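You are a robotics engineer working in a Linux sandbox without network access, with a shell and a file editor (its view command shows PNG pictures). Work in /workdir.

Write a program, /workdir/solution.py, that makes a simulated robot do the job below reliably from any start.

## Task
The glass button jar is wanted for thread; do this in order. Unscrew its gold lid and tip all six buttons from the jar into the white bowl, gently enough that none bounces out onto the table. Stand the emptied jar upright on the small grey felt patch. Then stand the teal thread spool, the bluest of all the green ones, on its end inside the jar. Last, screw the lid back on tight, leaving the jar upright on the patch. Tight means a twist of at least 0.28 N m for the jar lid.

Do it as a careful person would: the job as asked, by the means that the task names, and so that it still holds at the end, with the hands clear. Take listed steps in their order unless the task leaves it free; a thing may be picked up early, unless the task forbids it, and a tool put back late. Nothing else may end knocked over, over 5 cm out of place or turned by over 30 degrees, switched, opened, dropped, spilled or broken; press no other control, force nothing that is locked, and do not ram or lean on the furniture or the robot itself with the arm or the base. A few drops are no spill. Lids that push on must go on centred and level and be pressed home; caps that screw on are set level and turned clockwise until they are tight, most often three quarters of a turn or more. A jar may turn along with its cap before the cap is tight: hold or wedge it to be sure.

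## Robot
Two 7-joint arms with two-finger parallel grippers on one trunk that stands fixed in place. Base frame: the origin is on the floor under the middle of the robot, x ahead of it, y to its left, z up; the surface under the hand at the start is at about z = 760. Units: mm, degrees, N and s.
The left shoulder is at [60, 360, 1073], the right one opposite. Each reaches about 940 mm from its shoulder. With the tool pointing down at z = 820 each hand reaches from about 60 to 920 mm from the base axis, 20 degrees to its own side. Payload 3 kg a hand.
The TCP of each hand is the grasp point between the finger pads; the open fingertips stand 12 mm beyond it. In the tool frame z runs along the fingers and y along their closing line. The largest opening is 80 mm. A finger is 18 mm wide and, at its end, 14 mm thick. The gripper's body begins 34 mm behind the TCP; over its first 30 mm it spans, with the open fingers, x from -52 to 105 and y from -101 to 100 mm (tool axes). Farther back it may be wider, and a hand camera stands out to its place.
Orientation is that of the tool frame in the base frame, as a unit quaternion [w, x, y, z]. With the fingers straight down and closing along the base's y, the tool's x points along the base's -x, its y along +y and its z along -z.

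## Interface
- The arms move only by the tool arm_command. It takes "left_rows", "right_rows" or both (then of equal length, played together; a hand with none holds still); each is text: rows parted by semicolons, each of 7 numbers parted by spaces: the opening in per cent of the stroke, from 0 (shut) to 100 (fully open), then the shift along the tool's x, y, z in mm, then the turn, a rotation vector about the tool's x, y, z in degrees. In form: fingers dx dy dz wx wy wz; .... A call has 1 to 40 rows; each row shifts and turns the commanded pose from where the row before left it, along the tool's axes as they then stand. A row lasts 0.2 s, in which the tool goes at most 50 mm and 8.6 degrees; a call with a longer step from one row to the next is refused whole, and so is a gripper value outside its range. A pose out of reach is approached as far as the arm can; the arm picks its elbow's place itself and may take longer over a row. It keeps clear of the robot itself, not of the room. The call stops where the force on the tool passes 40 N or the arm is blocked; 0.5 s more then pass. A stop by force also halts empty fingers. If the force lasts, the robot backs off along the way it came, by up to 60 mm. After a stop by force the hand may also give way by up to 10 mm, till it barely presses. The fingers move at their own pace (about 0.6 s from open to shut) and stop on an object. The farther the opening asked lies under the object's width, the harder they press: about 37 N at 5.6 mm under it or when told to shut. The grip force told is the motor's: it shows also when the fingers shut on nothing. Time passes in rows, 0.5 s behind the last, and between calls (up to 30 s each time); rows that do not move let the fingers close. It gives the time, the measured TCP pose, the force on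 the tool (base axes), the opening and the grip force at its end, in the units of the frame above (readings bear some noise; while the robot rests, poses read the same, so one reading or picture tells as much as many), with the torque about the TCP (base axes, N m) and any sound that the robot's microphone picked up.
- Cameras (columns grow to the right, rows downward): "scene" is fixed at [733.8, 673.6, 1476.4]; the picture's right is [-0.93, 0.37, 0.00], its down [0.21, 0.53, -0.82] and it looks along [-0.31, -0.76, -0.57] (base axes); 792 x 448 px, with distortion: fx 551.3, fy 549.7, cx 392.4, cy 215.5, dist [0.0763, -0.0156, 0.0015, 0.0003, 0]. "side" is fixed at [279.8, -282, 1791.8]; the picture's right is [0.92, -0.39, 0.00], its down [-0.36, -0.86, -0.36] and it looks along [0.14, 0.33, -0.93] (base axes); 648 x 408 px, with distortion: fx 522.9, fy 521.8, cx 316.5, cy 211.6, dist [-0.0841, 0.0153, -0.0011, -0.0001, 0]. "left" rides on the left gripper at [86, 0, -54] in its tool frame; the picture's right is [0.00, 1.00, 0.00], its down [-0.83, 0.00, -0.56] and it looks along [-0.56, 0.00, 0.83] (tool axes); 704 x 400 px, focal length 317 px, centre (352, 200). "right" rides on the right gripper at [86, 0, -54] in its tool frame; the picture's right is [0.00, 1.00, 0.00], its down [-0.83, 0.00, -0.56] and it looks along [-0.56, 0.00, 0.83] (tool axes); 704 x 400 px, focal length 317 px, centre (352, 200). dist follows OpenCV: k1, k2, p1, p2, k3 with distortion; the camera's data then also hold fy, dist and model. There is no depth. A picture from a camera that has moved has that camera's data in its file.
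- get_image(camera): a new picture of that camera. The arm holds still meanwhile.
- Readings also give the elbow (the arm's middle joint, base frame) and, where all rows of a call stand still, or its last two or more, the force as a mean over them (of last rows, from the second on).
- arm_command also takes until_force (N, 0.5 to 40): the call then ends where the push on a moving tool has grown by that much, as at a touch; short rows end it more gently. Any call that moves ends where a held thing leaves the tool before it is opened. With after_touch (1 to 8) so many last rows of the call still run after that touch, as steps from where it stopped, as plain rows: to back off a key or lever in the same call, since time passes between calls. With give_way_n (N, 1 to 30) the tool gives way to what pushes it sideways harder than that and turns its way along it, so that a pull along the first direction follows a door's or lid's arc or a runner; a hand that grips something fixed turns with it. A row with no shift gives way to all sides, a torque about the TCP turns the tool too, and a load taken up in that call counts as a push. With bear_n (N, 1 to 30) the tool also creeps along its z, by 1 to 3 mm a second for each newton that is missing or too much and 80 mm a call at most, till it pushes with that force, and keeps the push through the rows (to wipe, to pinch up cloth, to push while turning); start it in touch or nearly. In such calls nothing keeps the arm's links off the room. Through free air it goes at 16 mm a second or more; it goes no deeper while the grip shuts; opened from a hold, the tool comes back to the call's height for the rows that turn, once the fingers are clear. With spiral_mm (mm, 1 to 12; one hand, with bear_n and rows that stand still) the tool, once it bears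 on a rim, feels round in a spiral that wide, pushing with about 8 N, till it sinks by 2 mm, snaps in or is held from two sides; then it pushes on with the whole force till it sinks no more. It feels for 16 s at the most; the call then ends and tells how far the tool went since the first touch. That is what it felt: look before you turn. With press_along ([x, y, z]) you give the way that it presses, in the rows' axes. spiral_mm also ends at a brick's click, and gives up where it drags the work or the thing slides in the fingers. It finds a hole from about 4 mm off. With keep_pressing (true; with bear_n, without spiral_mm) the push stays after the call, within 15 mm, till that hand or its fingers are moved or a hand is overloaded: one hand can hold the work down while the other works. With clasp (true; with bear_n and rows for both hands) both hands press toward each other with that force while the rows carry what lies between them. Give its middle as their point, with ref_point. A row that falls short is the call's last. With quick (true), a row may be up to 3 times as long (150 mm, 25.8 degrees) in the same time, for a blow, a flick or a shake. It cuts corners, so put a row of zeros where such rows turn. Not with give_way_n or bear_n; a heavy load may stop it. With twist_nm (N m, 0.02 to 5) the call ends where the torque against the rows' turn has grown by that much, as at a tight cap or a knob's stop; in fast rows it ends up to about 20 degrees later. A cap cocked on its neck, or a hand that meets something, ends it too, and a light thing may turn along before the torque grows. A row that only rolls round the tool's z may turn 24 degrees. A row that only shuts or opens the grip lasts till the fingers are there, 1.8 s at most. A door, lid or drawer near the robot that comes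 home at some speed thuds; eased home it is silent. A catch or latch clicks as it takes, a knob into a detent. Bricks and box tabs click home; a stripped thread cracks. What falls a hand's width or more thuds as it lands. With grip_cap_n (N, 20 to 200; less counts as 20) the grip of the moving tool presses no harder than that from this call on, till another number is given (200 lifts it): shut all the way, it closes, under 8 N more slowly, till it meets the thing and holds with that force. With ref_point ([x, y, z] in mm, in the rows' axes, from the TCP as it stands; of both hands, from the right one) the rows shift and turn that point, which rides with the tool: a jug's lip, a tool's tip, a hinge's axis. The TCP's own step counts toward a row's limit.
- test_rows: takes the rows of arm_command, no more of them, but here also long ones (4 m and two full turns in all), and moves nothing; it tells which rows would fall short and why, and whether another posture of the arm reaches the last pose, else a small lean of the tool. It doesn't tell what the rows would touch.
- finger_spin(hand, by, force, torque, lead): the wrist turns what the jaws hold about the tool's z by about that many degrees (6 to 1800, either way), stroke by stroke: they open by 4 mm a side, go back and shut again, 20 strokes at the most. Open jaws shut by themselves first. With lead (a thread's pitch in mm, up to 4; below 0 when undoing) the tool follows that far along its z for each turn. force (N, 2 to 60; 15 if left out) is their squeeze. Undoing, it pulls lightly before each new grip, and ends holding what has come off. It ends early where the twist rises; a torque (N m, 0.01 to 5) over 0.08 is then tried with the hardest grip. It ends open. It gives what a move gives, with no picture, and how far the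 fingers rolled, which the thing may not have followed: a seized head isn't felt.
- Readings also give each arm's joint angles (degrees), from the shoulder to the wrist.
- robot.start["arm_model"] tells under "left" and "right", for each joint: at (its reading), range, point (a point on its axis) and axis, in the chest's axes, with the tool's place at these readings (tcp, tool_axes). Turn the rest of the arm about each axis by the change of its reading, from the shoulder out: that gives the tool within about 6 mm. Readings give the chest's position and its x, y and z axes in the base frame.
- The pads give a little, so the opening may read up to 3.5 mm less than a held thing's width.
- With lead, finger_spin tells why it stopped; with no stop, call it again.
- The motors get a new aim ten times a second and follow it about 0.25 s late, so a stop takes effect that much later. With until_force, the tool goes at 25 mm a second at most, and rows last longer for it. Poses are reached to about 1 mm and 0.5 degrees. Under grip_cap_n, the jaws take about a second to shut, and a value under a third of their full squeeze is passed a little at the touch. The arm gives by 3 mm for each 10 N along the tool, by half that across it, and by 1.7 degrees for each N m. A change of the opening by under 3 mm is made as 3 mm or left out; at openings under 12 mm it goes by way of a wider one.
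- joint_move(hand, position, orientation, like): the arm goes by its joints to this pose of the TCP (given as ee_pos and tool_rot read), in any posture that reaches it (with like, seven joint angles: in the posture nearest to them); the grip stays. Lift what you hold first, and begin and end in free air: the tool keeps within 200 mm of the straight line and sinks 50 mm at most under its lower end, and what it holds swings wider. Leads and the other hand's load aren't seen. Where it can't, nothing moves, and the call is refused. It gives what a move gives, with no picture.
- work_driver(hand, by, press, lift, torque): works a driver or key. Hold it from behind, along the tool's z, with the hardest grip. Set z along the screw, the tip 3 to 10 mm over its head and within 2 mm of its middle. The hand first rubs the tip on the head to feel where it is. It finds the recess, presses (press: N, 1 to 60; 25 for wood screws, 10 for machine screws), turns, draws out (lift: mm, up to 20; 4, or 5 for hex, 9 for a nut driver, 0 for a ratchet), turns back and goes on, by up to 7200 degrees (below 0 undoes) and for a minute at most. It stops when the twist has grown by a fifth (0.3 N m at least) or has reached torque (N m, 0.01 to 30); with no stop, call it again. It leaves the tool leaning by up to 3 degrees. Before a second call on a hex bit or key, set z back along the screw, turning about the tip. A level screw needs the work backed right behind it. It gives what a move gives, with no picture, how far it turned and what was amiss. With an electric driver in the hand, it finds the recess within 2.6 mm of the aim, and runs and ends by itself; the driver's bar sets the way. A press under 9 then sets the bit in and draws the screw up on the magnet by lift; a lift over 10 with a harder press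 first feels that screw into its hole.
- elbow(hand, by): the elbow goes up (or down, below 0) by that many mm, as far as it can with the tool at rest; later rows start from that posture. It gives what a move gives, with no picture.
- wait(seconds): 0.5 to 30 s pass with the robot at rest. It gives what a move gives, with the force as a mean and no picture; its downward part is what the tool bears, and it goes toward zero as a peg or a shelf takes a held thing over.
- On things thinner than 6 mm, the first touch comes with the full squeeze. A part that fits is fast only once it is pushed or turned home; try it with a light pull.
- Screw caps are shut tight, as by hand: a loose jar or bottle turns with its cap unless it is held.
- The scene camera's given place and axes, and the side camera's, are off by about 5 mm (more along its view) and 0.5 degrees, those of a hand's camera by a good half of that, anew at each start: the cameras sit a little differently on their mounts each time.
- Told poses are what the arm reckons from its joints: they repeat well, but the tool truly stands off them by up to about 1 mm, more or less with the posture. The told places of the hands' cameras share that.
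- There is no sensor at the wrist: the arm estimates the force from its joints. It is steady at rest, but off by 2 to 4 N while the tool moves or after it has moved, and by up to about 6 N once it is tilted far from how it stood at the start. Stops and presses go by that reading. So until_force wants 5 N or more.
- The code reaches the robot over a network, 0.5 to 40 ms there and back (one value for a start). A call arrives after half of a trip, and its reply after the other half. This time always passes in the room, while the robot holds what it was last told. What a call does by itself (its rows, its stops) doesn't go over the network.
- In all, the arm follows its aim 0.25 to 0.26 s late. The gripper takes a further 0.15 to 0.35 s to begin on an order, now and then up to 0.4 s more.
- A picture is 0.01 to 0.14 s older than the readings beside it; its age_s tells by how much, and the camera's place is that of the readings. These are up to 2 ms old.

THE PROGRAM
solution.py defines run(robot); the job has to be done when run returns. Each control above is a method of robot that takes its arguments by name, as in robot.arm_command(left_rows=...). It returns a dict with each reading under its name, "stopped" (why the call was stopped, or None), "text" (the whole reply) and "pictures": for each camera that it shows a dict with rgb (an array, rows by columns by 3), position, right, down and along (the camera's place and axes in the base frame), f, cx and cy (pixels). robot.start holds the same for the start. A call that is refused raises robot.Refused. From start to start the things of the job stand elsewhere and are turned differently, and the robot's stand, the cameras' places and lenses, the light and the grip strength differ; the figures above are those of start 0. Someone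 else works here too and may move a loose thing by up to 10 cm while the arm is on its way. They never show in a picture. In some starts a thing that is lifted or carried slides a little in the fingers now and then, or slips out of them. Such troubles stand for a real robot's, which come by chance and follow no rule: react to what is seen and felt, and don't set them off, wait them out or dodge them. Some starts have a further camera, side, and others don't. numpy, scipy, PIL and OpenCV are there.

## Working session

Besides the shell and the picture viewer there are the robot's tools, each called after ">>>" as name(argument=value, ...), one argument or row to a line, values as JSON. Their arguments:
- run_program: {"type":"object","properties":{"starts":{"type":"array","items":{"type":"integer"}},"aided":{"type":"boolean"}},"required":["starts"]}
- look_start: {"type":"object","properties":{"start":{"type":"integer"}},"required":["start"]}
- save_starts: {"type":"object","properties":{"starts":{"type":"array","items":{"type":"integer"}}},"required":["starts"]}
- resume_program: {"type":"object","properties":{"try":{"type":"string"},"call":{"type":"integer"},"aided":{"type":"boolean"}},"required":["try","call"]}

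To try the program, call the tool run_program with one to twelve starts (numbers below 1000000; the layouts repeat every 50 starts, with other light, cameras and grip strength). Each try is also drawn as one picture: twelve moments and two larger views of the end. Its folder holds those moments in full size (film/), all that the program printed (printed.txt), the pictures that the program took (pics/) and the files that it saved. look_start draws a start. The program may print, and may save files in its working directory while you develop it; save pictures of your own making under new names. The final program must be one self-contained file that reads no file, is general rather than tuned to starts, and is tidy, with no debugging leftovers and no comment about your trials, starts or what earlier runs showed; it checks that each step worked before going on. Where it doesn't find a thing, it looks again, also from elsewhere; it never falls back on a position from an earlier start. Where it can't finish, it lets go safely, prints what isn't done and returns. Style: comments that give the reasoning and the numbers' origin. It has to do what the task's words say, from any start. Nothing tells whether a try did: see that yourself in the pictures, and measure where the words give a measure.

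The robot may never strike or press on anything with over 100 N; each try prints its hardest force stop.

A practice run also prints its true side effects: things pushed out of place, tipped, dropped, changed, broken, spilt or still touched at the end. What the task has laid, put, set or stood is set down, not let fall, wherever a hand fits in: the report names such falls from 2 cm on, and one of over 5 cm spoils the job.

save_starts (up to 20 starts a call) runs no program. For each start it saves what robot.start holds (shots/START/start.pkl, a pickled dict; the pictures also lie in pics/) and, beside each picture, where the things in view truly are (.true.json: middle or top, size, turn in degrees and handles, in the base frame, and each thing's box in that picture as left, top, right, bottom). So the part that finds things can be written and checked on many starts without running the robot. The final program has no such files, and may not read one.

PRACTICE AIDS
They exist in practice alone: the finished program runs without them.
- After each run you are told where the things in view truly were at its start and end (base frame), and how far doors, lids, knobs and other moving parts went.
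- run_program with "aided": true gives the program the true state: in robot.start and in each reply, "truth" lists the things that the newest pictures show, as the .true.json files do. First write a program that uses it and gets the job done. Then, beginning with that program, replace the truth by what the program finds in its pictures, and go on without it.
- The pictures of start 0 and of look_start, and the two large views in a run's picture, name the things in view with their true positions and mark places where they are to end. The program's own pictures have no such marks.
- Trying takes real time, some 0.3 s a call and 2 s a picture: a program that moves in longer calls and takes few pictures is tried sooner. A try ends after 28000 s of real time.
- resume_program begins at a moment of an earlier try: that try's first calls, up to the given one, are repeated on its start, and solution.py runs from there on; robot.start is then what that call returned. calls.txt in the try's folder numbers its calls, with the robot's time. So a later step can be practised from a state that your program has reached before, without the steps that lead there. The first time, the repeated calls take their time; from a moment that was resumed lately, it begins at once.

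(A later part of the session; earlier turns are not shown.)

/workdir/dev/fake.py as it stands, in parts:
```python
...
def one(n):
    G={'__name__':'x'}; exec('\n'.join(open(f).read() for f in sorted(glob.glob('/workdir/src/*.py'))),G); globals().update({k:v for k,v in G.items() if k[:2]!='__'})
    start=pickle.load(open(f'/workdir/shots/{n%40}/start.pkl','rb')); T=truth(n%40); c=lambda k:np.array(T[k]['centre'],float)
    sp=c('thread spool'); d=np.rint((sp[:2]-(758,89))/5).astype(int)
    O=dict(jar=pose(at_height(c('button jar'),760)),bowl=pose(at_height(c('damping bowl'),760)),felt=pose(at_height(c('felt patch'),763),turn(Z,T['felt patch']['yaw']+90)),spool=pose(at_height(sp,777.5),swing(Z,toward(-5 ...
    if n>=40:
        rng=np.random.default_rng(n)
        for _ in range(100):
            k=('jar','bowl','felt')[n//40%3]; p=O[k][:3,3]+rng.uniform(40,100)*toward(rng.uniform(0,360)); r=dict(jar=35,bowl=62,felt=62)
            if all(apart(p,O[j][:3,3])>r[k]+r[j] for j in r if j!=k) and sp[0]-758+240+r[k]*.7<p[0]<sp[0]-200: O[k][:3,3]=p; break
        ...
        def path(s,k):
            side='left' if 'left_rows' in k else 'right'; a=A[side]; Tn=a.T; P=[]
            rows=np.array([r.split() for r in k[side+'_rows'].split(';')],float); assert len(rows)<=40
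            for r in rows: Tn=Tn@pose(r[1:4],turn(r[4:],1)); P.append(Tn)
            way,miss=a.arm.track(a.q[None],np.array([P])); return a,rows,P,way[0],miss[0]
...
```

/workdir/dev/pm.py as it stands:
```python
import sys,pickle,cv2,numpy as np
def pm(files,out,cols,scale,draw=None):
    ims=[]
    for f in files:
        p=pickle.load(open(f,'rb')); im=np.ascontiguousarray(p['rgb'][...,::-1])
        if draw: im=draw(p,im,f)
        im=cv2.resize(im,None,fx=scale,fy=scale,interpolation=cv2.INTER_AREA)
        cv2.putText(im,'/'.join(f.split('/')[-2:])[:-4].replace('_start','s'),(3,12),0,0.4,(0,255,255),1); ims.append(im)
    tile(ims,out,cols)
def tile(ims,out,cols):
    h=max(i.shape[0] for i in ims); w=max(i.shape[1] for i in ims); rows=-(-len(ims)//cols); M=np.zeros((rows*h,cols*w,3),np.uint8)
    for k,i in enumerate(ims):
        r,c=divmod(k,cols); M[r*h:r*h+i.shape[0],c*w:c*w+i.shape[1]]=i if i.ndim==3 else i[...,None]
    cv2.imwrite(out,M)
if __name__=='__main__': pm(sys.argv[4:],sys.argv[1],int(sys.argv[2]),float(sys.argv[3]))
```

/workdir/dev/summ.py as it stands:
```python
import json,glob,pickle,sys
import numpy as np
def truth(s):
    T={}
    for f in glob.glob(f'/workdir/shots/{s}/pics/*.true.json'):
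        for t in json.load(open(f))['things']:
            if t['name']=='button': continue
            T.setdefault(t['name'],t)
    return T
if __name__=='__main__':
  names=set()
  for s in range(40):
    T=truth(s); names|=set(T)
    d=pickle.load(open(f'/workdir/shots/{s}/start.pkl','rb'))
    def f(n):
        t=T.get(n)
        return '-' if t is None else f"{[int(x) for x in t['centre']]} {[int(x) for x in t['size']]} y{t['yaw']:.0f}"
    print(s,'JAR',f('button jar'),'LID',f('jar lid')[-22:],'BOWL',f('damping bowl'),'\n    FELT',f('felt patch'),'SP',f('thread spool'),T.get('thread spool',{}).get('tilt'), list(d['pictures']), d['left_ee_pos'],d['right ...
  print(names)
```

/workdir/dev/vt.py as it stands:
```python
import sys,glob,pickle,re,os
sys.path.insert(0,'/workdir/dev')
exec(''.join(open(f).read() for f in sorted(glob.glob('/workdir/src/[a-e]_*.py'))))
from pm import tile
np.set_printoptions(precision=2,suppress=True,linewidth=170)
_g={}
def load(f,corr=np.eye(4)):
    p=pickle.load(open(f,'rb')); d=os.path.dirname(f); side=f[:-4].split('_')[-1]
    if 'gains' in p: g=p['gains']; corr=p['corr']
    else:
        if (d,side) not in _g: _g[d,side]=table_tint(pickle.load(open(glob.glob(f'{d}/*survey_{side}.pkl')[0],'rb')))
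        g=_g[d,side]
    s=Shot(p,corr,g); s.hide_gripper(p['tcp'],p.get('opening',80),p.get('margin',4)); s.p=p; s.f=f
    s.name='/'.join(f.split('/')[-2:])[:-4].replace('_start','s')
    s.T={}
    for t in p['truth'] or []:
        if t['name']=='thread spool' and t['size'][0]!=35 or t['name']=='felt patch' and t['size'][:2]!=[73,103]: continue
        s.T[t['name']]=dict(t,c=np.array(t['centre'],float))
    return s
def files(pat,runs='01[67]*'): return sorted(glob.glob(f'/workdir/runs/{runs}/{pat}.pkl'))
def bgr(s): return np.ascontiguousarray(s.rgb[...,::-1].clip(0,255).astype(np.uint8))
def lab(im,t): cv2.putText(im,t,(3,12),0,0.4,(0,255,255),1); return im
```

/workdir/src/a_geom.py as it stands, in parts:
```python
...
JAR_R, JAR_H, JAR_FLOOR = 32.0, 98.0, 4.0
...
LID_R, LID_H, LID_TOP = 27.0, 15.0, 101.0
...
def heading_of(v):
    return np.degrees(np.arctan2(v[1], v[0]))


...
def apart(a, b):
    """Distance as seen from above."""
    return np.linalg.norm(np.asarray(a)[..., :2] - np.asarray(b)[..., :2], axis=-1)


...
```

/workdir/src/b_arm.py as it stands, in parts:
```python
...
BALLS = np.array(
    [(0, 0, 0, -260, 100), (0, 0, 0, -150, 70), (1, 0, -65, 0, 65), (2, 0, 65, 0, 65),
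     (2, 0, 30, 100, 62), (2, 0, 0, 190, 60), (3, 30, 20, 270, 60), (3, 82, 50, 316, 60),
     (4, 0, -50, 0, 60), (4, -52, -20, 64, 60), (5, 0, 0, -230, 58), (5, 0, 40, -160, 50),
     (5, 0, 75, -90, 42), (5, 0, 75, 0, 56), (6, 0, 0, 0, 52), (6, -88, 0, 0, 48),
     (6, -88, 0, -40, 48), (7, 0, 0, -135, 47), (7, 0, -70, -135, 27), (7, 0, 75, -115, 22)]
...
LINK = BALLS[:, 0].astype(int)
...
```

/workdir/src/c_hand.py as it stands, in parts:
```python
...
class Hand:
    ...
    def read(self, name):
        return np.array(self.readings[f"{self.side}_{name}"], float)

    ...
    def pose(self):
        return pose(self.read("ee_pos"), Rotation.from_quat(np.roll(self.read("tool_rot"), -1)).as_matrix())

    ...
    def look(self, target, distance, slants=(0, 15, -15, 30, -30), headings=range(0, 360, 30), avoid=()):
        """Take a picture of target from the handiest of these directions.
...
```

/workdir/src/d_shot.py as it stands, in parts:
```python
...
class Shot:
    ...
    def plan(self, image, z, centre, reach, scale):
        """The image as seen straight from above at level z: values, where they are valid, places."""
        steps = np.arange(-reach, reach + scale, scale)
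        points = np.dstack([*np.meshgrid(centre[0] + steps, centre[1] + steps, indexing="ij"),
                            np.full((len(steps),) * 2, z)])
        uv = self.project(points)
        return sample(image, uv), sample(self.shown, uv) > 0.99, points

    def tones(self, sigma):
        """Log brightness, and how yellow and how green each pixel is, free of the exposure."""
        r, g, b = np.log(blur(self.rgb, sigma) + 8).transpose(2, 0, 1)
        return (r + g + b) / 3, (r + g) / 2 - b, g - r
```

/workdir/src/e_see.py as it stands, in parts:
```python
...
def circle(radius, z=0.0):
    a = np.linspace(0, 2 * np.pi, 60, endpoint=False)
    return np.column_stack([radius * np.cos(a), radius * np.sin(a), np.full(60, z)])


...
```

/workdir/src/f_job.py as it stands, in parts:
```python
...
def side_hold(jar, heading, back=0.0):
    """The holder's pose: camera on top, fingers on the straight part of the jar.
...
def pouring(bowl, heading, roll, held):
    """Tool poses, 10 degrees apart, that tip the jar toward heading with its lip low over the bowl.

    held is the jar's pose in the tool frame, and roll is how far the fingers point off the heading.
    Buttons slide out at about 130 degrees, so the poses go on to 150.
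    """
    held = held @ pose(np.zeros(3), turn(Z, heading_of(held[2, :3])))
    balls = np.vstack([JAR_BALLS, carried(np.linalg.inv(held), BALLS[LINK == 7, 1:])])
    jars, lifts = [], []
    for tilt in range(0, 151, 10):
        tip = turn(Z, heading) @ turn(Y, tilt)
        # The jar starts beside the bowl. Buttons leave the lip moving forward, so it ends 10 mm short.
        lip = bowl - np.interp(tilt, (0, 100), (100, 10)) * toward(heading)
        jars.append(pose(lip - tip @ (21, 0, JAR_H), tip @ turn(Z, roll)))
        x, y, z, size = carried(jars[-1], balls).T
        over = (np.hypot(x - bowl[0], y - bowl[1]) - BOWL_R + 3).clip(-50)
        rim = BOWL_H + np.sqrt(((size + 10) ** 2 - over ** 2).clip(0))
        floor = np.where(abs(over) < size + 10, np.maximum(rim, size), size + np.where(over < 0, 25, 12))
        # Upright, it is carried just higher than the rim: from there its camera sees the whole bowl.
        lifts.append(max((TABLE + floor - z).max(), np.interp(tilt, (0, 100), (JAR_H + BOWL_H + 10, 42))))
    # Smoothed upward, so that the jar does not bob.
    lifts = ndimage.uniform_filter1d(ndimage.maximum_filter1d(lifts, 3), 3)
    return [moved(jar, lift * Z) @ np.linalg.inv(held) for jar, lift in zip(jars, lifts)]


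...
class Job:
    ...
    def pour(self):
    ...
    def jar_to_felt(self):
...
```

```bash
cd /workdir && cat > /tmp/t.py <<'E'
import glob
src=''.join(open(f).read() for f in sorted(glob.glob('src/*.py'))).replace('range(0, 151, 10)','range(0, 181, 10)')
exec(src)
np.set_printoptions(precision=0,suppress=True,linewidth=170)
jar=np.array([300,0,760.]); T=side_hold(jar,20); held=np.linalg.inv(T)@pose(jar)
bowl=np.array([450,-100,760.])
for roll in (-75,-50,-25,0,25,50,75,90):
    P=pouring(bowl,20,roll,held)
    print(roll,np.array([((p@held)@[0,0,JAR_H,1])[2]-760 for p in P])[9:])
print(BALLS[LINK==7])
E
python3 /tmp/t.py; grep -h "<plan_pour" runs/05[02]*/log.txt runs/04[79]*/log.txt | awk '{print $5}' | sort | uniq -c | sort -rn | head -30; cat dev/fake.py | head -150
```

```text
-75 [128. 122. 114. 110. 112. 120. 129. 137. 140. 139.]
-50 [106. 103.  98.  92.  93. 101. 116. 129. 136. 138.]
-25 [ 97.  92.  84.  76.  76.  86. 105. 123. 134. 137.]
0 [ 99.  93.  86.  76.  73.  81. 100. 121. 133. 136.]
25 [ 97.  92.  84.  76.  76.  86. 105. 123. 134. 137.]
50 [106. 103.  98.  92.  93. 101. 116. 129. 136. 138.]
75 [128. 122. 114. 110. 112. 120. 129. 137. 140. 139.]
90 [160. 153. 141. 131. 127. 131. 137. 141. 141. 139.]
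[[   7.    0.    0. -135.   47.]
 [   7.    0.  -70. -135.   27.]
 [   7.    0.   75. -115.   22.]
 [   7.    0.  -80.  -54.   24.]
 [   7.    0.  -80.  -90.   24.]
 [   7.    0.  -40.  -54.   24.]
 [   7.    0.  -40.  -90.   24.]
 [   7.    0.    0.  -54.   24.]
 [   7.    0.    0.  -90.   24.]
 [   7.    0.   40.  -54.   24.]
 [   7.    0.   40.  -90.   24.]
 [   7.    0.   80.  -54.   24.]
 [   7.    0.   80.  -90.   24.]
 [   7.  -34.    0.  -60.   22.]
 [   7.   93.    0.  -68.   22.]
 [   7.   55.    0.  -85.   12.]
 [   7.    0.  -47.   -8.   22.]
 [   7.    0.    0.   -8.   22.]
 [   7.    0.   47.   -8.   22.]]
     12 ((-20,-75),[4])
      9 ((0,-75),[4])
      3 ((20,-75),[4])
      2 ((120,-25),[4])
      2 ((0,-50),[4])
      2 ((-40,-25),[4])
      2 ((-160,-75),[4])
      2 ((-100,-75),[4])
      1 ((80,75),[4])
      1 ((40,-75),[4])
      1 ((140,-75),[4])
      1 ((100,-25),[4])
      1 ((-60,-25),[4])
      1 ((-40,-75),[4])
      1 ((-180,-75),[4])
      1 ((-140,-75),[4])
"""Offline stand-in: kinematics only, finders answer from the truth. usage: fake.py layouts... (log in /tmp/fake/N/log.txt)"""
import os
os.environ['OMP_NUM_THREADS']=os.environ['OPENBLAS_NUM_THREADS']='1'
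import sys,glob,pickle,time,io,contextlib
sys.path.insert(0,'/workdir/dev')
from summ import truth
def one(n):
    G={'__name__':'x'}; exec('\n'.join(open(f).read() for f in sorted(glob.glob('/workdir/src/*.py'))),G); globals().update({k:v for k,v in G.items() if k[:2]!='__'})
    start=pickle.load(open(f'/workdir/shots/{n%40}/start.pkl','rb')); T=truth(n%40); c=lambda k:np.array(T[k]['centre'],float)
    sp=c('thread spool'); d=np.rint((sp[:2]-(758,89))/5).astype(int)
    O=dict(jar=pose(at_height(c('button jar'),760)),bowl=pose(at_height(c('damping bowl'),760)),felt=pose(at_height(c('felt patch'),763),turn(Z,T['felt patch']['yaw']+90)),spool=pose(at_height(sp,777.5),swing(Z,toward(-59))))
    if n>=40:
        rng=np.random.default_rng(n)
        for _ in range(100):
            k=('jar','bowl','felt')[n//40%3]; p=O[k][:3,3]+rng.uniform(40,100)*toward(rng.uniform(0,360)); r=dict(jar=35,bowl=62,felt=62)
            if all(apart(p,O[j][:3,3])>r[k]+r[j] for j in r if j!=k) and sp[0]-758+240+r[k]*.7<p[0]<sp[0]-200: O[k][:3,3]=p; break
    O['lid']=O['jar']@pose(101*Z); St=dict(turn=0.0,on=True,rolled=0,t=0.0,tilt=0,injar=False)
    h,bare=pickle.load(open('/workdir/dev/clutter5.pk','rb')); h=ndimage.shift(h,d,order=0,mode='nearest'); bare=ndimage.shift(bare,d,order=0,mode='nearest')
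    G['clutter_map']=lambda pairs:(h,bare)
    class H: pass
    A={}
    for s in('left','right'):
        a=A[s]=H(); a.arm=Arm(start,s); a.q=np.radians(start[s+'_joint angles']); a.T=a.arm.tcp(a.q); a.open=80; a.hold=None
        a.mount=np.linalg.inv(a.T)@told_pose(start['pictures'][s])
    W=dict(jar=62.4,lid=53,spool=34.6)
    jarheld=lambda a:any(x.hold=='jar' for x in A.values() if x is not a)
    def reply(stopped=None,text=''):
        r=dict(stopped=stopped,text=text,t=St['t'])
        for s,a in A.items():
            r.update({s+'_ee_pos':a.T[:3,3].round(1).tolist(),s+'_tool_rot':np.roll(Rotation.from_matrix(a.T[:3,:3]).as_quat(),1).tolist(),s+'_opening':a.open,s+'_joint angles':np.degrees(a.q).tolist(),s+'_force':[0,0,0],s+'_moment':[0,0,(1 if a.hold=='lid' else -1)*np.clip((-St['turn']+25)/25,0,1)*(St['on'] and any(x.hold=='lid' for x in A.values()) and St.get('off',False))]})
        return r
    def setpose(a,Tn):
        if a.hold=='lid' and St['on'] and jarheld(a): St['turn']=max(0,St['turn']+(heading_of(Tn[:3,1])-heading_of(a.T[:3,1])+180)%360-180)
        a.T=Tn
        if a.hold:
            k='jar' if a.hold=='lid' and St['on'] and not jarheld(a) else a.hold
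            if not(k=='lid' and St['on']): O[k]=Tn@a.rel[k]
            St['tilt']=max(St['tilt'],angle_between(O['jar'][:3,2],Z))
        if St['on']: O['lid']=O['jar']@pose((101+min(3,St['turn']/90))*Z)
        if St['injar']: O['spool']=O['jar']@pose(32*Z)
    def base(p): l=np.linalg.inv(O['felt'])@np.append(p,1); return 763 if (abs(l[:2])<(51,36)).all() else 760
    def touch(a,Tn):
        up=Tn[2,3]>a.T[2,3]
        if a.hold=='lid' and St['on'] and jarheld(a):
            if up and St['turn']>290: St['on']=False; St['off']=True; return False
            return up
        if not a.hold: return a.open<1 and min((PAD_CORNERS@Tn[:3,:3].T+Tn[:3,3])[:,2])<795
        k='jar' if a.hold=='lid' and St['on'] else a.hold
        p=(Tn@a.rel[k])[:3,3]
        if up: return False
        if k=='lid' and apart(p,O['jar'][:3,3])<10 and p[2]<O['jar'][2,3]+104: St['on']=True; St['turn']=274; return True
        return p[2]-dict(jar=0,lid=15,spool=17.5)[k]<base(p)
    class R:
        class Refused(Exception): pass
        def __init__(s): s.start=dict(start,**reply())
        def joint_move(s,hand,position,orientation,like):
            a=A[hand]; St['t']+=1+np.degrees(abs(np.radians(like)-a.q).max())/40; a.q=np.radians(like); setpose(a,pose(position,Rotation.from_quat(np.roll(orientation,-1)).as_matrix())); return reply()
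        def path(s,k):
            side='left' if 'left_rows' in k else 'right'; a=A[side]; Tn=a.T; P=[]
            rows=np.array([r.split() for r in k[side+'_rows'].split(';')],float); assert len(rows)<=40
            for r in rows: Tn=Tn@pose(r[1:4],turn(r[4:],1)); P.append(Tn)
            way,miss=a.arm.track(a.q[None],np.array([P])); return a,rows,P,way[0],miss[0]
        def test_rows(s,**k): return dict(text='fall short' if s.path(k)[4]>8 else 'ok')
        def arm_command(s,**k):
            a,rows,P,way,miss=s.path(k); St['t']+=.5+.2*len(rows)
            if np.linalg.norm(rows[:,1:4],axis=1).max()>50 or np.linalg.norm(rows[:,4:],axis=1).max()>8.6: raise s.Refused('step')
            if miss>8: a.q=way[-1]; setpose(a,a.arm.tcp(a.q)); return reply(text='out of reach')
            g=rows[0,0]*.8
            if g>0:
                if a.hold=='spool' and apart(O['spool'][:3,3],O['jar'][:3,3])<4: St['injar']=True; St['fall']=O['spool'][2,3]-O['jar'][2,3]-32
                a.hold=None; a.open=g
            elif a.open>0 and not a.hold:
                near=lambda k,z:np.linalg.norm((O[k]@(0,0,z,1))[:3]-a.T[:3,3])
                a.hold=next((k for k,z,r in(('lid',-2,10),('jar',53,12),('jar',98,8),('spool',0,30)) if near(k,z)<r),None)
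                a.open=(48 if a.hold=='jar' and a.T[2,3]>850 else W[a.hold]) if a.hold else 0; a.rel={k:np.linalg.inv(a.T)@O[k] for k in O}
            for Tn,q in zip(P,way):
                if 'until_force' in k and touch(a,Tn): return reply('touch')
                if 'twist_nm' in k and St['turn']<20: return reply('twist')
                if a.open<1 and not a.hold and a.T[2,3]<815 and abs(Tn[2,3]-a.T[2,3])<.1 and apart(Tn[:3,3],O['spool'][:3,3])<60:
                    O['spool']=moved(O['spool'],(Tn-a.T)[:3,3]/2)
                a.q=q; setpose(a,Tn)
            return reply()
        def get_image(s,camera):
            a=A[camera]; F=a.T@a.mount
            return dict(reply(),pictures={camera:dict(rgb=np.full((400,704,3),100,np.uint8),position=F[:3,3],right=F[:3,0],down=F[:3,1],along=F[:3,2],f=317,cx=352,cy=200)})
    def seen(shot,k,near,reach,z=0):
        p=(O[k]@(0,0,z,1))[:3]; uv=shot.project(p)
        return O[k].copy() if (0<uv).all() and (uv<(704,400)).all() and abs(p-near)[:2].max()<reach+40 else None
    def fit(views,shape,T,*a,**k):
        if shape is G['SPOOL_SHAPE']: Tn=O['spool'].copy(); return (Tn if Tn[:3,2]@T[:3,2]>0 else Tn@pose(0*Z,turn(X,180))),1.
        if shape is G['LID_SHAPE'] or shape is G['CAPPED_SHAPE']: return O['lid'].copy(),1.
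        return O['jar']@pose((82-shape[0,2])*Z),1.
    def obstacles(shot,spool):
        ax,ac=toward(-59),toward(31); u,v=np.meshgrid(np.arange(-24,25,1.5),np.arange(-17,18,1.5)); B=u.reshape(-1,1)*ax+v.reshape(-1,1)*ac+at_height(sp,777.5)
        return np.vstack([B-34.5*ac,B-69*ac,B-62*ax-20*ac])
    G.update(table_tint=lambda p:np.ones(3,np.float32),goldness=lambda s:None,tealness=lambda s,d:None,open_side_up=lambda *a:False,fit_outline=fit,obstacles_round=obstacles,
      find_lid=lambda shot,z,near,reach,*a,**k:seen(shot,'lid',near,reach) if abs(O['lid'][2,3]-z)<20 else None,
      find_held_ring=lambda *a:O['jar'].copy(),
      find_ring=lambda shot,b,near,reach,*a:seen(shot,'jar',near,reach,82),
      find_bowl=lambda shot,near,reach,least=0:(lambda t:(t,.6*(t is not None)))(seen(shot,"bowl",near,reach,51) if not least else O["bowl"].copy()),
      find_felt=lambda shot,near,reach,*a:(lambda t:(t,.8*(t is not None)))(seen(shot,'felt',near,reach)),
      find_spool=lambda shot,near,reach,d:seen(shot,'spool',near,reach),
      bluest_green=lambda shot,near,reach:(O['spool'][:3,3].copy(),.7*(seen(shot,'spool',near,reach) is not None),.4),
      spool_lean=lambda shot,jar:(5 if n%2 and not St.setdefault("rock",[]) and not St["rock"].append(1) else 0) if apart(O["spool"][:3,3],O["jar"][:3,3])<20 else None,
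      buttons_in=lambda *a:0,dark_spots=lambda s,p,r:np.tile(p,(99,1)))
    exec(open('/workdir/dev/dbg.py').read().replace("pickle.dump(p,","(p,").replace("open(name, 'wb')","0"),G)
    os.makedirs(f'/tmp/fake/{n}',exist_ok=True); os.chdir(f'/tmp/fake/{n}'); out=io.StringIO(); t0=time.process_time()
    with contextlib.redirect_stdout(out): G['run'](R())
    l=(np.linalg.inv(O['felt'])@O['jar'][:,3])[:2]
    L=[x for x in out.getvalue().strip().split('\n') if not x.startswith('The lid is')]
    return f"{n}: t {St['t']:.0f} cpu {time.process_time()-t0:.0f} calls {G['DBG']['calls']} felt {l.round()} tilt {St['tilt']:.0f} fall {St.get('fall',0):.0f} turn {St['turn']:.0f} | "+' / '.join(dict.fromkeys(L))[-330:]
if __name__=='__main__':
    from multiprocessing import Pool
    with Pool(2,maxtasksperchild=1) as p:
        for r in p.imap(one,[int(x) for x in sys.argv[1:]]): print(r,flush=True)
```

```bash
cd /workdir && cat > /tmp/t.py <<'E'
exec(open('dev/vt.py').read())
fs=sorted(glob.glob('runs/*/*check_empty_*.pkl'))
pick=[f for f in fs if '045_start56' in f or '052_start103' in f]+fs[-22:-8]
ims=[]
for f in pick:
    s=load(f); j=s.T['button jar']['c'].copy(); j[2]=763
    v,_,pts=s.plan(s.rgb,j[2]+12,j,40,0.25)
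    im=np.ascontiguousarray((v[...,::-1]*1.8).clip(0,255).astype(np.uint8))
    cv2.circle(im,(160,160),27*4,(0,255,255),1)
    ims.append(lab(im,s.name[:12]))
tile(ims,'/tmp/a.png',5)
E
python3 /tmp/t.py; grep -n "check_empty\|pour" runs/045_start56/log.txt | head -20
```

```text
1: 113    0.0 pour 
9: 118  165.3   plan_pour 
11: 119  165.3   <plan_pour -> ((20,-75),[4])  
81: 146  216.6 pour 
140: 167  241.8   plan_pour 
142: 168  241.8   <plan_pour -> ((40,-75),[4])  
217: 195  297.3 pour 
277: 216  318.6   plan_pour 
279: 217  318.6   <plan_pour -> ((40,-75),[4])  
348: 245  374.9 check_empty 
367: 251  379.1   shot 251_check_empty_left.pkl
```

View /tmp/a.png

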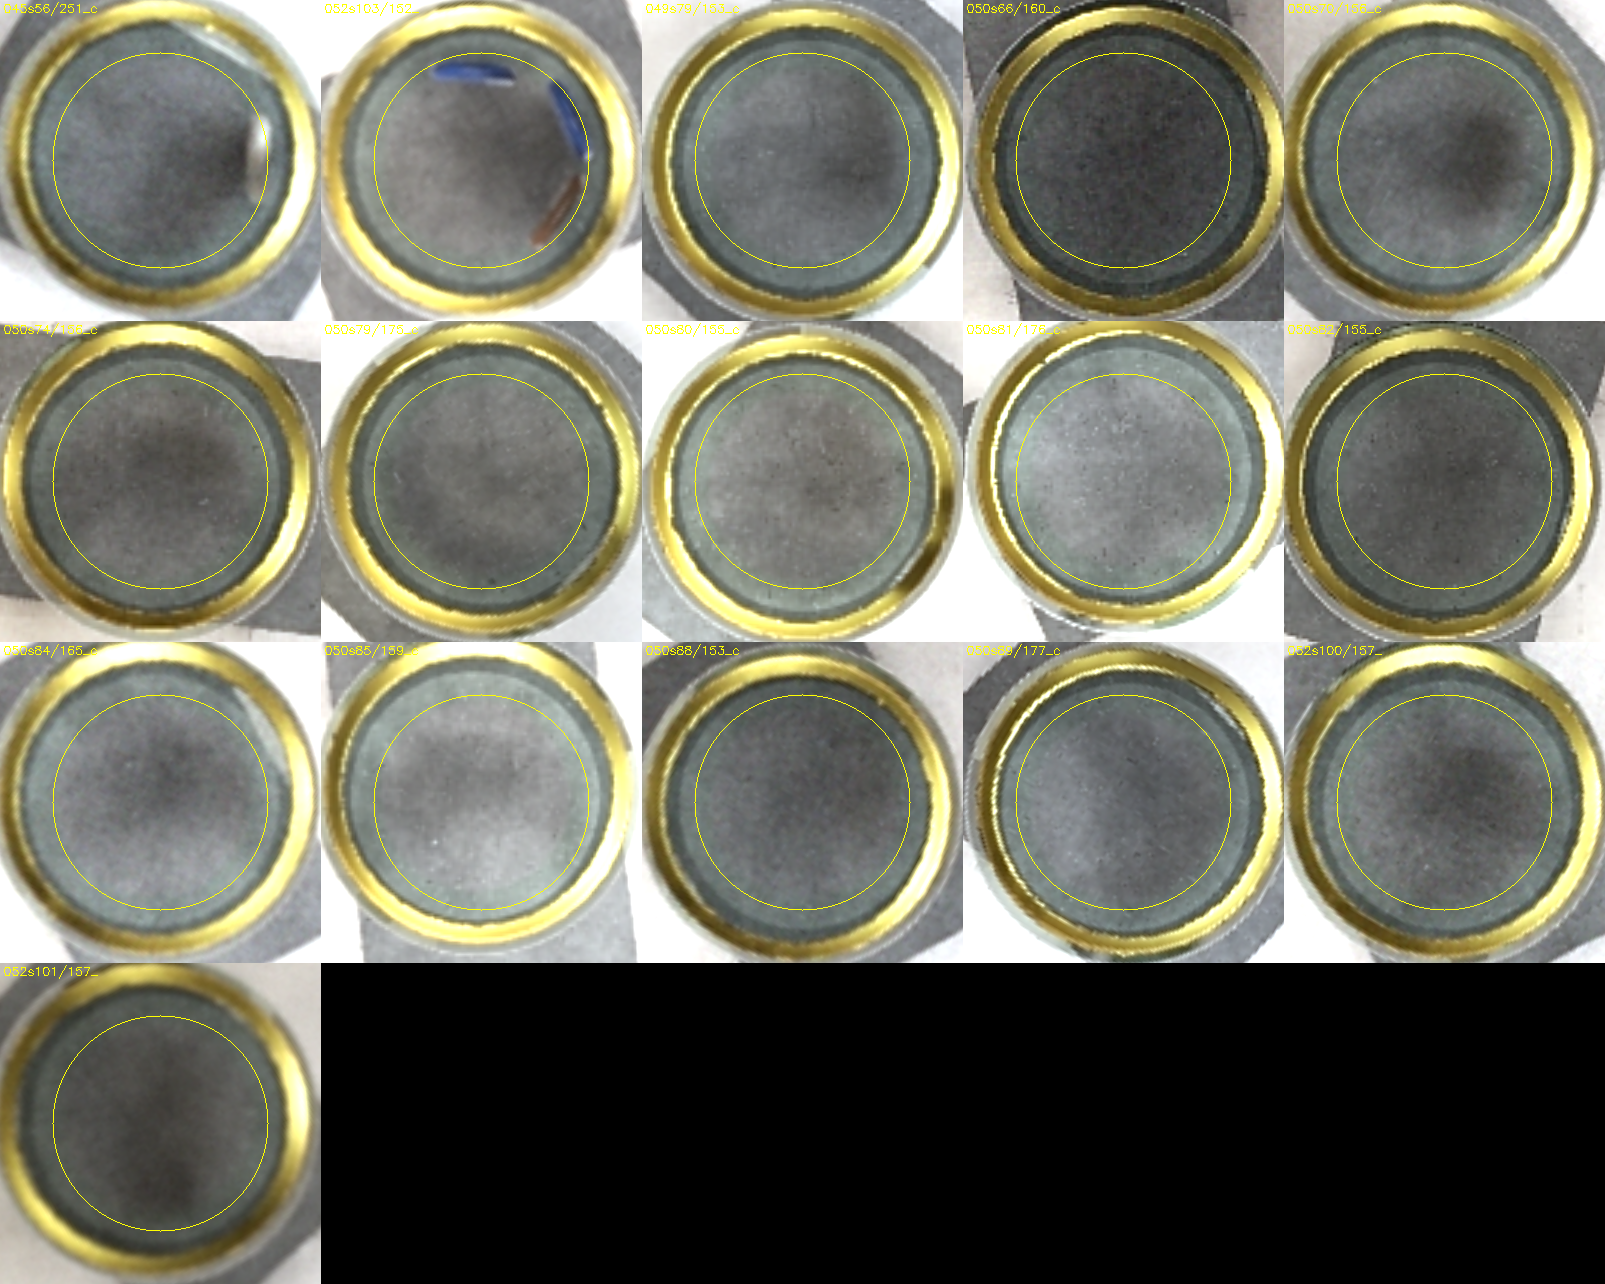

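```bash
cd /workdir && cat > /tmp/x2.py <<'E'

def EXTRA(job, robot):
    global pouring
    real = pouring
    def short(*a):
        P = real(*a); return P[:12] + [P[11]] * (len(P) - 12)
    pouring = short
    job.pour(); job.jar_to_felt()
    w = job.worker
    for d in (150, 125):
        w.look(job.jar + LID_TOP * Z, d, (0,))
    w.look(job.jar + LID_TOP * Z, 125, (0,), headings=(heading_of(-w.pose[:3, 0]) + 120,  heading_of(-w.pose[:3, 0]) - 120))
E
ls runs/050_start66/*pour.st runs/050_start81/*pour.st runs/052_start101/*pour.st; ./mk d $(ls runs/050_start66/*pour.st|head -1) pour /tmp/x2.py
```

```text
runs/050_start66/state_117_pour.st
runs/050_start81/state_116_pour.st
runs/052_start101/state_116_pour.st
2362 solution.py
```

>>> resume_program(
  try="050_start66",
  call=117,
  aided=true,
)

```text
start 66: the program ran to its end; ended at 246 s after 49 calls; force stops 0; side effects: none; picture: runs/054_start66/film.png
truly, at the start (base frame, mm): button jar middle [300.0, 230.0, 809.0], turned 94.0 degrees; damping bowl middle [286.0, -24.0, 786.0], turned -3.0 degrees; button middle [289.0, 222.0, 766.0], turned 134.0 degrees; button middle [288.0, 236.0, 769.0], turned -146.0 degrees; button middle [301.0, 216.0, 769.0], turned -106.0 degrees; felt patch middle [301.0, 335.0, 761.0], turned 101.0 degrees; thread spool middle [758.0, 89.0, 778.0], turned 31.0 degrees; stitch length dial middle [644.0, 601.0, 978.0], turned to -20.0 degrees (shut -60.0, open 60.0); handwheel middle [705.0, 531.0, 975.0], turned to -0.0 degrees (shut 0.0, open 360.0); stitch pattern dial middle [644.0, 601.0, 895.0], turned to -60.0 degrees (shut -60.0, open 60.0); taped bottle green thread spool middle [609.0, 66.0, 777.0], turned 34.0 degrees; jar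 lid middle [300.0, 230.0, 854.0], turned 94.0 degrees; leaf green thread spool middle [640.0, 19.0, 777.0], turned 33.0 degrees; taped bottle green thread spool middle [636.0, 86.0, 777.0], turned 34.0 degrees; snap press lever middle [762.0, -260.0, 1070.0], turned to -0.0 degrees (shut 0.0, open 32.0); felt patch middle [571.0, 435.0, 761.0], turned -85.0 degrees
truly, at the end (base frame, mm): button jar middle [302.0, 336.0, 812.0], turned 123.0 degrees; damping bowl middle [286.0, -24.0, 786.0], turned -3.0 degrees; button middle [297.0, -22.0, 769.0], turned 78.0 degrees; button middle [314.0, 315.0, 778.0], turned -148.0 degrees; button middle [326.0, 332.0, 778.0], turned -102.0 degrees; button middle [277.0, -8.0, 769.0], turned 25.0 degrees; button middle [270.0, -18.0, 772.0], turned 106.0 degrees; button middle [326.0, 330.0, 799.0], turned -101.0 degrees; felt patch middle [301.0, 336.0, 761.0], turned 101.0 degrees; thread spool middle [758.0, 89.0, 778.0], turned 31.0 degrees; jar lid middle [429.0, 186.0, 767.0], turned 35.0 degrees; felt patch middle [571.0, 435.0, 761.0], turned -85.0 degrees; lint roller middle [619.0, 346.0, 785.0], turned 1.0 degrees; moss green thread spool middle [568.0, 228.0, 775.0], turned 34.0 degrees; forest green thread spool middle [596.0, 245.0, 775.0], turned 33.0 degrees; power switch middle [606.0, 611.0, 796.0], slid to 0.0 (shut 0.0, open 22.0)
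truly, parts that move: stitch length dial turns from -60 (shut) to 60 (open) degrees: -20 at the start, -20 to -20 on the way, -20 at the end; handwheel turns from 0 (shut) to 360 (open) degrees: -0 at the start, -0 to -0 on the way, -0 at the end; stitch pattern dial turns from -60 (shut) to 60 (open) degrees: -60 at the start, -60 to -60 on the way, -60 at the end; snap press lever turns from 0 (shut) to 32 (open) degrees: -0 at the start, -0 to -0 on the way, -0 at the end; lint roller drum turns from 0 (shut) to 360 (open) degrees: 0 at the start, 0 to 0 on the way, 0 at the end; press ram slides from 0 (shut) to 39 (open) mm: -0 at the start, -0 to -0 on the way, -0 at the end; power switch slides from 0 (shut) to 22 (open) mm: 0 at the start, 0 to 0 on the way, 0 at the end
```

```bash
cd /workdir && ./mk d runs/052_start101/state_116_pour.st pour /tmp/x2.py
```

```text
2362 solution.py
```

>>> resume_program(
  try="052_start101",
  call=116,
  aided=true,
)

```text
start 101: the program ran to its end; ended at 246 s after 46 calls; force stops 0; side effects: none; picture: runs/055_start101/film.png
truly, at the start (base frame, mm): button jar middle [339.0, -18.0, 809.0], turned -24.0 degrees; damping bowl middle [372.0, -281.0, 786.0], turned 147.0 degrees; button middle [350.0, -10.0, 769.0], turned 96.0 degrees; felt patch middle [336.0, 448.0, 761.0], turned 133.0 degrees; thread spool middle [758.0, 139.0, 778.0], turned 31.0 degrees; snap press lever middle [762.0, -210.0, 1070.0], turned to -0.0 degrees (shut 0.0, open 32.0); press ram middle [822.0, -210.0, 922.0], slid to -0.0 (shut 0.0, open 39.0); moss green thread spool middle [568.0, 278.0, 775.0], turned 34.0 degrees; forest green thread spool middle [596.0, 295.0, 775.0], turned 33.0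 degrees; forest green thread spool middle [628.0, 208.0, 775.0], turned 33.0 degrees; forest green thread spool middle [601.0, 194.0, 775.0], turned 33.0 degrees; taped forest green thread spool middle [654.0, 226.0, 776.0], turned 33.0 degrees; lint roller middle [619.0, 396.0, 785.0], turned 1.0 degrees; taped jade green thread spool middle [680.0, 242.0, 775.0], turned 33.0 degrees; taped jade green thread spool middle [664.0, 156.0, 777.0], turned 34.0 degrees; taped bottle green thread spool middle [636.0, 136.0, 777.0], turned 34.0 degrees
truly, at the end (base frame, mm): button jar middle [335.0, 449.0, 812.0], turned 101.0 degrees; damping bowl middle [372.0, -281.0, 786.0], turned 147.0 degrees; button middle [329.0, 444.0, 769.0], turned 68.0 degrees; button middle [345.0, 436.0, 771.0], turned 130.0 degrees; button middle [366.0, -276.0, 769.0], turned 43.0 degrees; button middle [314.0, 457.0, 778.0], turned -104.0 degrees; button middle [364.0, -296.0, 771.0], turned 98.0 degrees; button middle [387.0, -287.0, 769.0], turned 69.0 degrees; felt patch middle [336.0, 448.0, 761.0], turned 133.0 degrees; thread spool middle [758.0, 139.0, 778.0], turned 31.0 degrees; felt patch middle [571.0, 485.0, 761.0], turned -85.0 degrees; jar lid middle [359.0, 205.0, 767.0], turned -14.0 degrees; lint roller middle [619.0, 396.0, 785.0], turned 1.0 degrees; power switch middle [606.0, 661.0, 796.0], slid to 0.0 (shut 0.0, open 22.0); moss green thread spool middle [568.0, 278.0, 775.0], turned 34.0 degrees; stitch pattern dial middle [644.0, 651.0, 895.0], turned to -60.0 degrees (shut -60.0, open 60.0)
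truly, parts that move: snap press lever turns from 0 (shut) to 32 (open) degrees: -0 at the start, -0 to -0 on the way, -0 at the end; press ram slides from 0 (shut) to 39 (open) mm: -0 at the start, -0 to -0 on the way, -0 at the end; handwheel turns from 0 (shut) to 360 (open) degrees: -0 at the start, -0 to -0 on the way, -0 at the end; lint roller drum turns from 0 (shut) to 360 (open) degrees: 0 at the start, 0 to 0 on the way, 0 at the end; power switch slides from 0 (shut) to 22 (open) mm: 0 at the start, 0 to 0 on the way, 0 at the end; stitch pattern dial turns from -60 (shut) to 60 (open) degrees: -60 at the start, -60 to -60 on the way, -60 at the end
```

```bash
cd /workdir && ls runs/054_start66 runs/055_start101 | grep pkl | tail -50 | tr '\n' ' '; cat > /tmp/t.py <<'E'
exec(open('dev/vt.py').read())
fs=sorted(glob.glob('runs/05[45]*/*_x_left.pkl'))
ims=[]
for f in fs:
    s=load(f); j=s.T['button jar']['c'].copy(); j[2]=763
    v,_,pts=s.plan(s.rgb,j[2]+15,j,40,0.2)
    im=np.ascontiguousarray((v[...,::-1]*1.8).clip(0,255).astype(np.uint8))
    cv2.circle(im,(200,200),28*5,(0,255,255),1)
    ims.append(lab(im,s.name[:12]))
tile(ims,'/tmp/a.png',3)
E
python3 /tmp/t.py
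```

```text
123_see_jar_in_hand_right.pkl 126_see_jar_in_hand_right.pkl 128_see_jar_in_hand_right.pkl 130_see_jar_in_hand_right.pkl 135_see_jar_in_hand_right.pkl 138_see_felt_left.pkl 143_see_jar_in_hand_right.pkl 156_see_felt_left.pkl 158_see_jar_left.pkl 160_x_left.pkl 162_x_left.pkl 166_x_left.pkl 122_see_jar_in_hand_right.pkl 125_see_jar_in_hand_right.pkl 127_see_jar_in_hand_right.pkl 129_see_jar_in_hand_right.pkl 134_see_jar_in_hand_right.pkl 136_see_felt_left.pkl 141_see_jar_in_hand_right.pkl 153_see_felt_left.pkl 155_see_jar_left.pkl 157_x_left.pkl 159_x_left.pkl 162_x_left.pkl 
```

View /tmp/a.png

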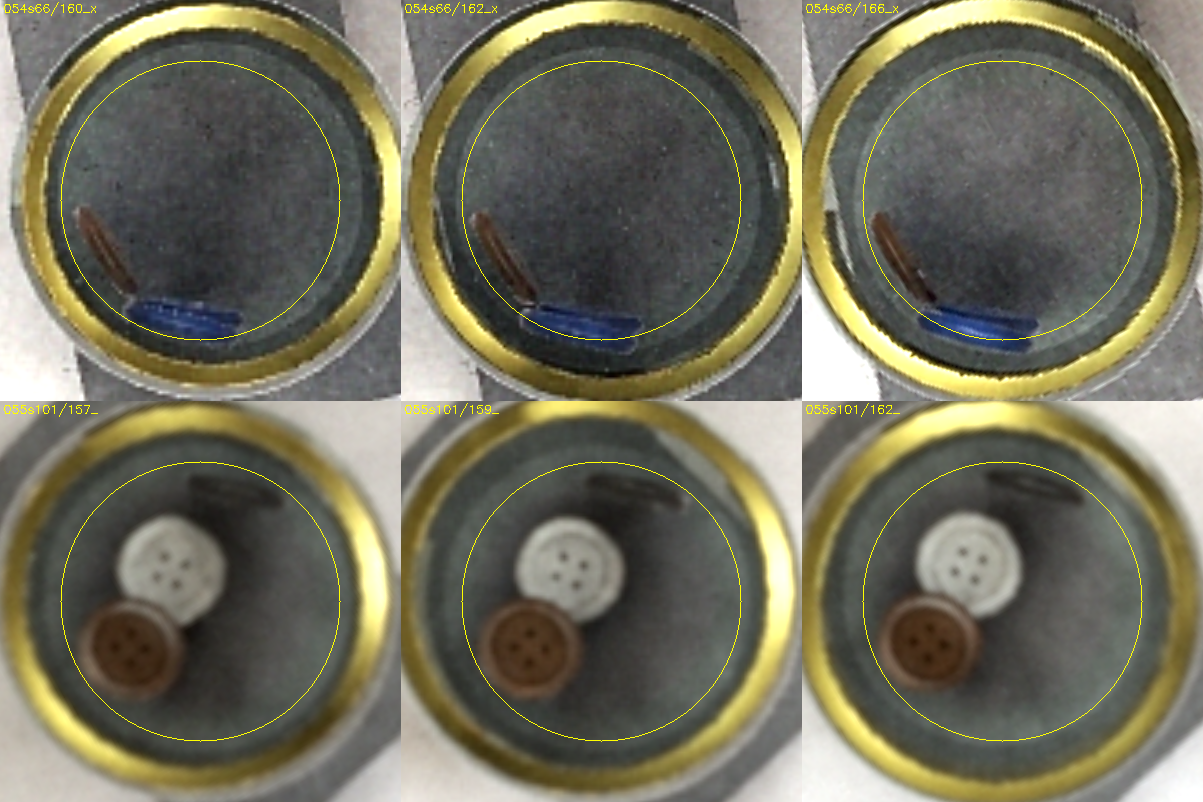

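```bash
cd /workdir && cat > dev/b_empty.py <<'E'
exec(open('dev/vt.py').read())
def marks(shot, jar, R=27.5, sig=(4.5,1.2), off=3.5):
    values, _, points = shot.plan(np.dstack(shot.tones(0.7)), jar[2] + JAR_FLOOR + 11, jar, 32, 0.5)
    floor = (apart(points, jar) < R).astype(np.float32)
    u, v = np.meshgrid(*[np.arange(-10, 10.1, 0.5)] * 2, indexing='ij')
    best = np.zeros(values.shape, np.float32)
    for a in np.radians(range(0, 180, 15)):
        al, ac = u*np.cos(a)+v*np.sin(a), v*np.cos(a)-u*np.sin(a)
        m = []; ok = floor > 0
        for o in (0, off, -off):
            k = np.exp(-al**2/2/sig[0]**2 - (ac-o)**2/2/sig[1]**2).astype(np.float32); k /= k.sum()
            w = cv2.filter2D(floor, -1, k); m.append(cv2.filter2D(values*floor[..., None], -1, k)/np.maximum(w, 1e-3)[..., None])
            if o >= 0: ok &= w > 0.6
        best = np.maximum(best, abs(m[0]-m[1])*ok[..., None])
    return best, points
if __name__=='__main__':
  fs=sorted(glob.glob('runs/*/*check_empty_*.pkl'))+sorted(glob.glob('runs/05[45]*/*_x_left.pkl'))
  S=[load(f) for f in fs]
  for kw in (dict(),dict(R=26.5),dict(sig=(5,1.0),off=3),dict(sig=(5,1.3),off=4)):
    E=[];B=[]
    for s in S:
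        j=s.T['button jar']['c'].copy(); j[2]=763
        b,pts=marks(s,j,**kw)
        bs=[t for t in s.p['truth'] if t['name']=='button' and apart(np.array(t['centre']),j)<35]
        if not bs: E.append(b.max((0,1)))
        for t in bs: B.append((s.name[:12],t['tilt'],b[apart(pts,np.array(t['centre']))<(5 if 60<t['tilt']<120 else 12)].max(0)))
    E=np.array(E); print(kw,len(E),'empty: median',np.median(E,0),'p90',np.percentile(E,90,axis=0),'max',E.max(0))
    for x in B:
        if not kw or (x[0].startswith('055') and 60<x[1]<120): print('   ',*x)
E
python3 dev/b_empty.py
```

```text
{} 78 empty: median [0.12 0.02 0.05] p90 [0.2  0.03 0.05] max [0.28 0.04 0.06]
    045s56/251_c 89 [0.55 0.04 0.03]
    052s103/152_ 90 [0.15 0.14 0.15]
    052s103/152_ 90 [0.13 0.31 0.12]
    052s103/152_ 90 [0.2  0.31 0.13]
    054s66/160_x 90 [0.17 0.23 0.2 ]
    054s66/160_x 89 [0.23 0.33 0.12]
    054s66/160_x 84 [0.22 0.32 0.13]
    054s66/162_x 90 [0.2  0.23 0.19]
    054s66/162_x 89 [0.17 0.37 0.15]
    054s66/162_x 84 [0.17 0.39 0.16]
    054s66/166_x 90 [0.27 0.28 0.19]
    054s66/166_x 89 [0.33 0.44 0.22]
    054s66/166_x 84 [0.33 0.46 0.24]
    055s101/157_ 0 [0.76 0.19 0.13]
    055s101/157_ 12 [0.64 0.26 0.18]
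    055s101/157_ 90 [0.26 0.05 0.05]
    055s101/159_ 0 [0.82 0.26 0.17]
    055s101/159_ 12 [0.59 0.28 0.21]
    055s101/159_ 90 [0.28 0.06 0.06]
    055s101/162_ 0 [0.78 0.25 0.16]
    055s101/162_ 12 [0.58 0.3  0.21]
    055s101/162_ 90 [0.23 0.03 0.04]
{'R': 26.5} 78 empty: median [0.12 0.02 0.05] p90 [0.2  0.03 0.05] max [0.28 0.03 0.06]
    055s101/157_ 90 [0.2  0.03 0.04]
    055s101/159_ 90 [0.22 0.04 0.04]
    055s101/162_ 90 [0.22 0.03 0.02]
{'sig': (5, 1.0), 'off': 3} 78 empty: median [0.11 0.02 0.04] p90 [0.18 0.03 0.05] max [0.27 0.03 0.06]
    055s101/157_ 90 [0.25 0.05 0.05]
    055s101/159_ 90 [0.27 0.06 0.06]
    055s101/162_ 90 [0.19 0.03 0.04]
{'sig': (5, 1.3), 'off': 4} 78 empty: median [0.13 0.02 0.05] p90 [0.22 0.03 0.06] max [0.3  0.04 0.06]
    055s101/157_ 90 [0.27 0.05 0.06]
    055s101/159_ 90 [0.28 0.05 0.06]
    055s101/162_ 90 [0.26 0.03 0.03]
```

```bash
cd /workdir && cat > /tmp/t.py <<'E'
exec(open('dev/vt.py').read())
ims=[]
for d in sorted(glob.glob('runs/05[02]*')+glob.glob('runs/049*')+glob.glob('runs/047*')):
    ce=glob.glob(d+'/*check_empty_left.pkl')
    if not ce: continue
    n=int(os.path.basename(ce[0])[:3])
    fs=[f for f in sorted(glob.glob(d+'/*see_bowl_*.pkl')) if int(os.path.basename(f)[:3])>n]
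    if not fs: continue
    s=load(fs[0]); j=s.T['damping bowl']['c'].copy()
    v,_,pts=s.plan(s.rgb,770,j,45,0.4)
    ims.append(lab(np.ascontiguousarray((v[...,::-1]).clip(0,255).astype(np.uint8)),s.name[:12]))
print(len(ims)); tile(ims,'/tmp/a.png',7)
E
python3 /tmp/t.py
```

```text
10
```

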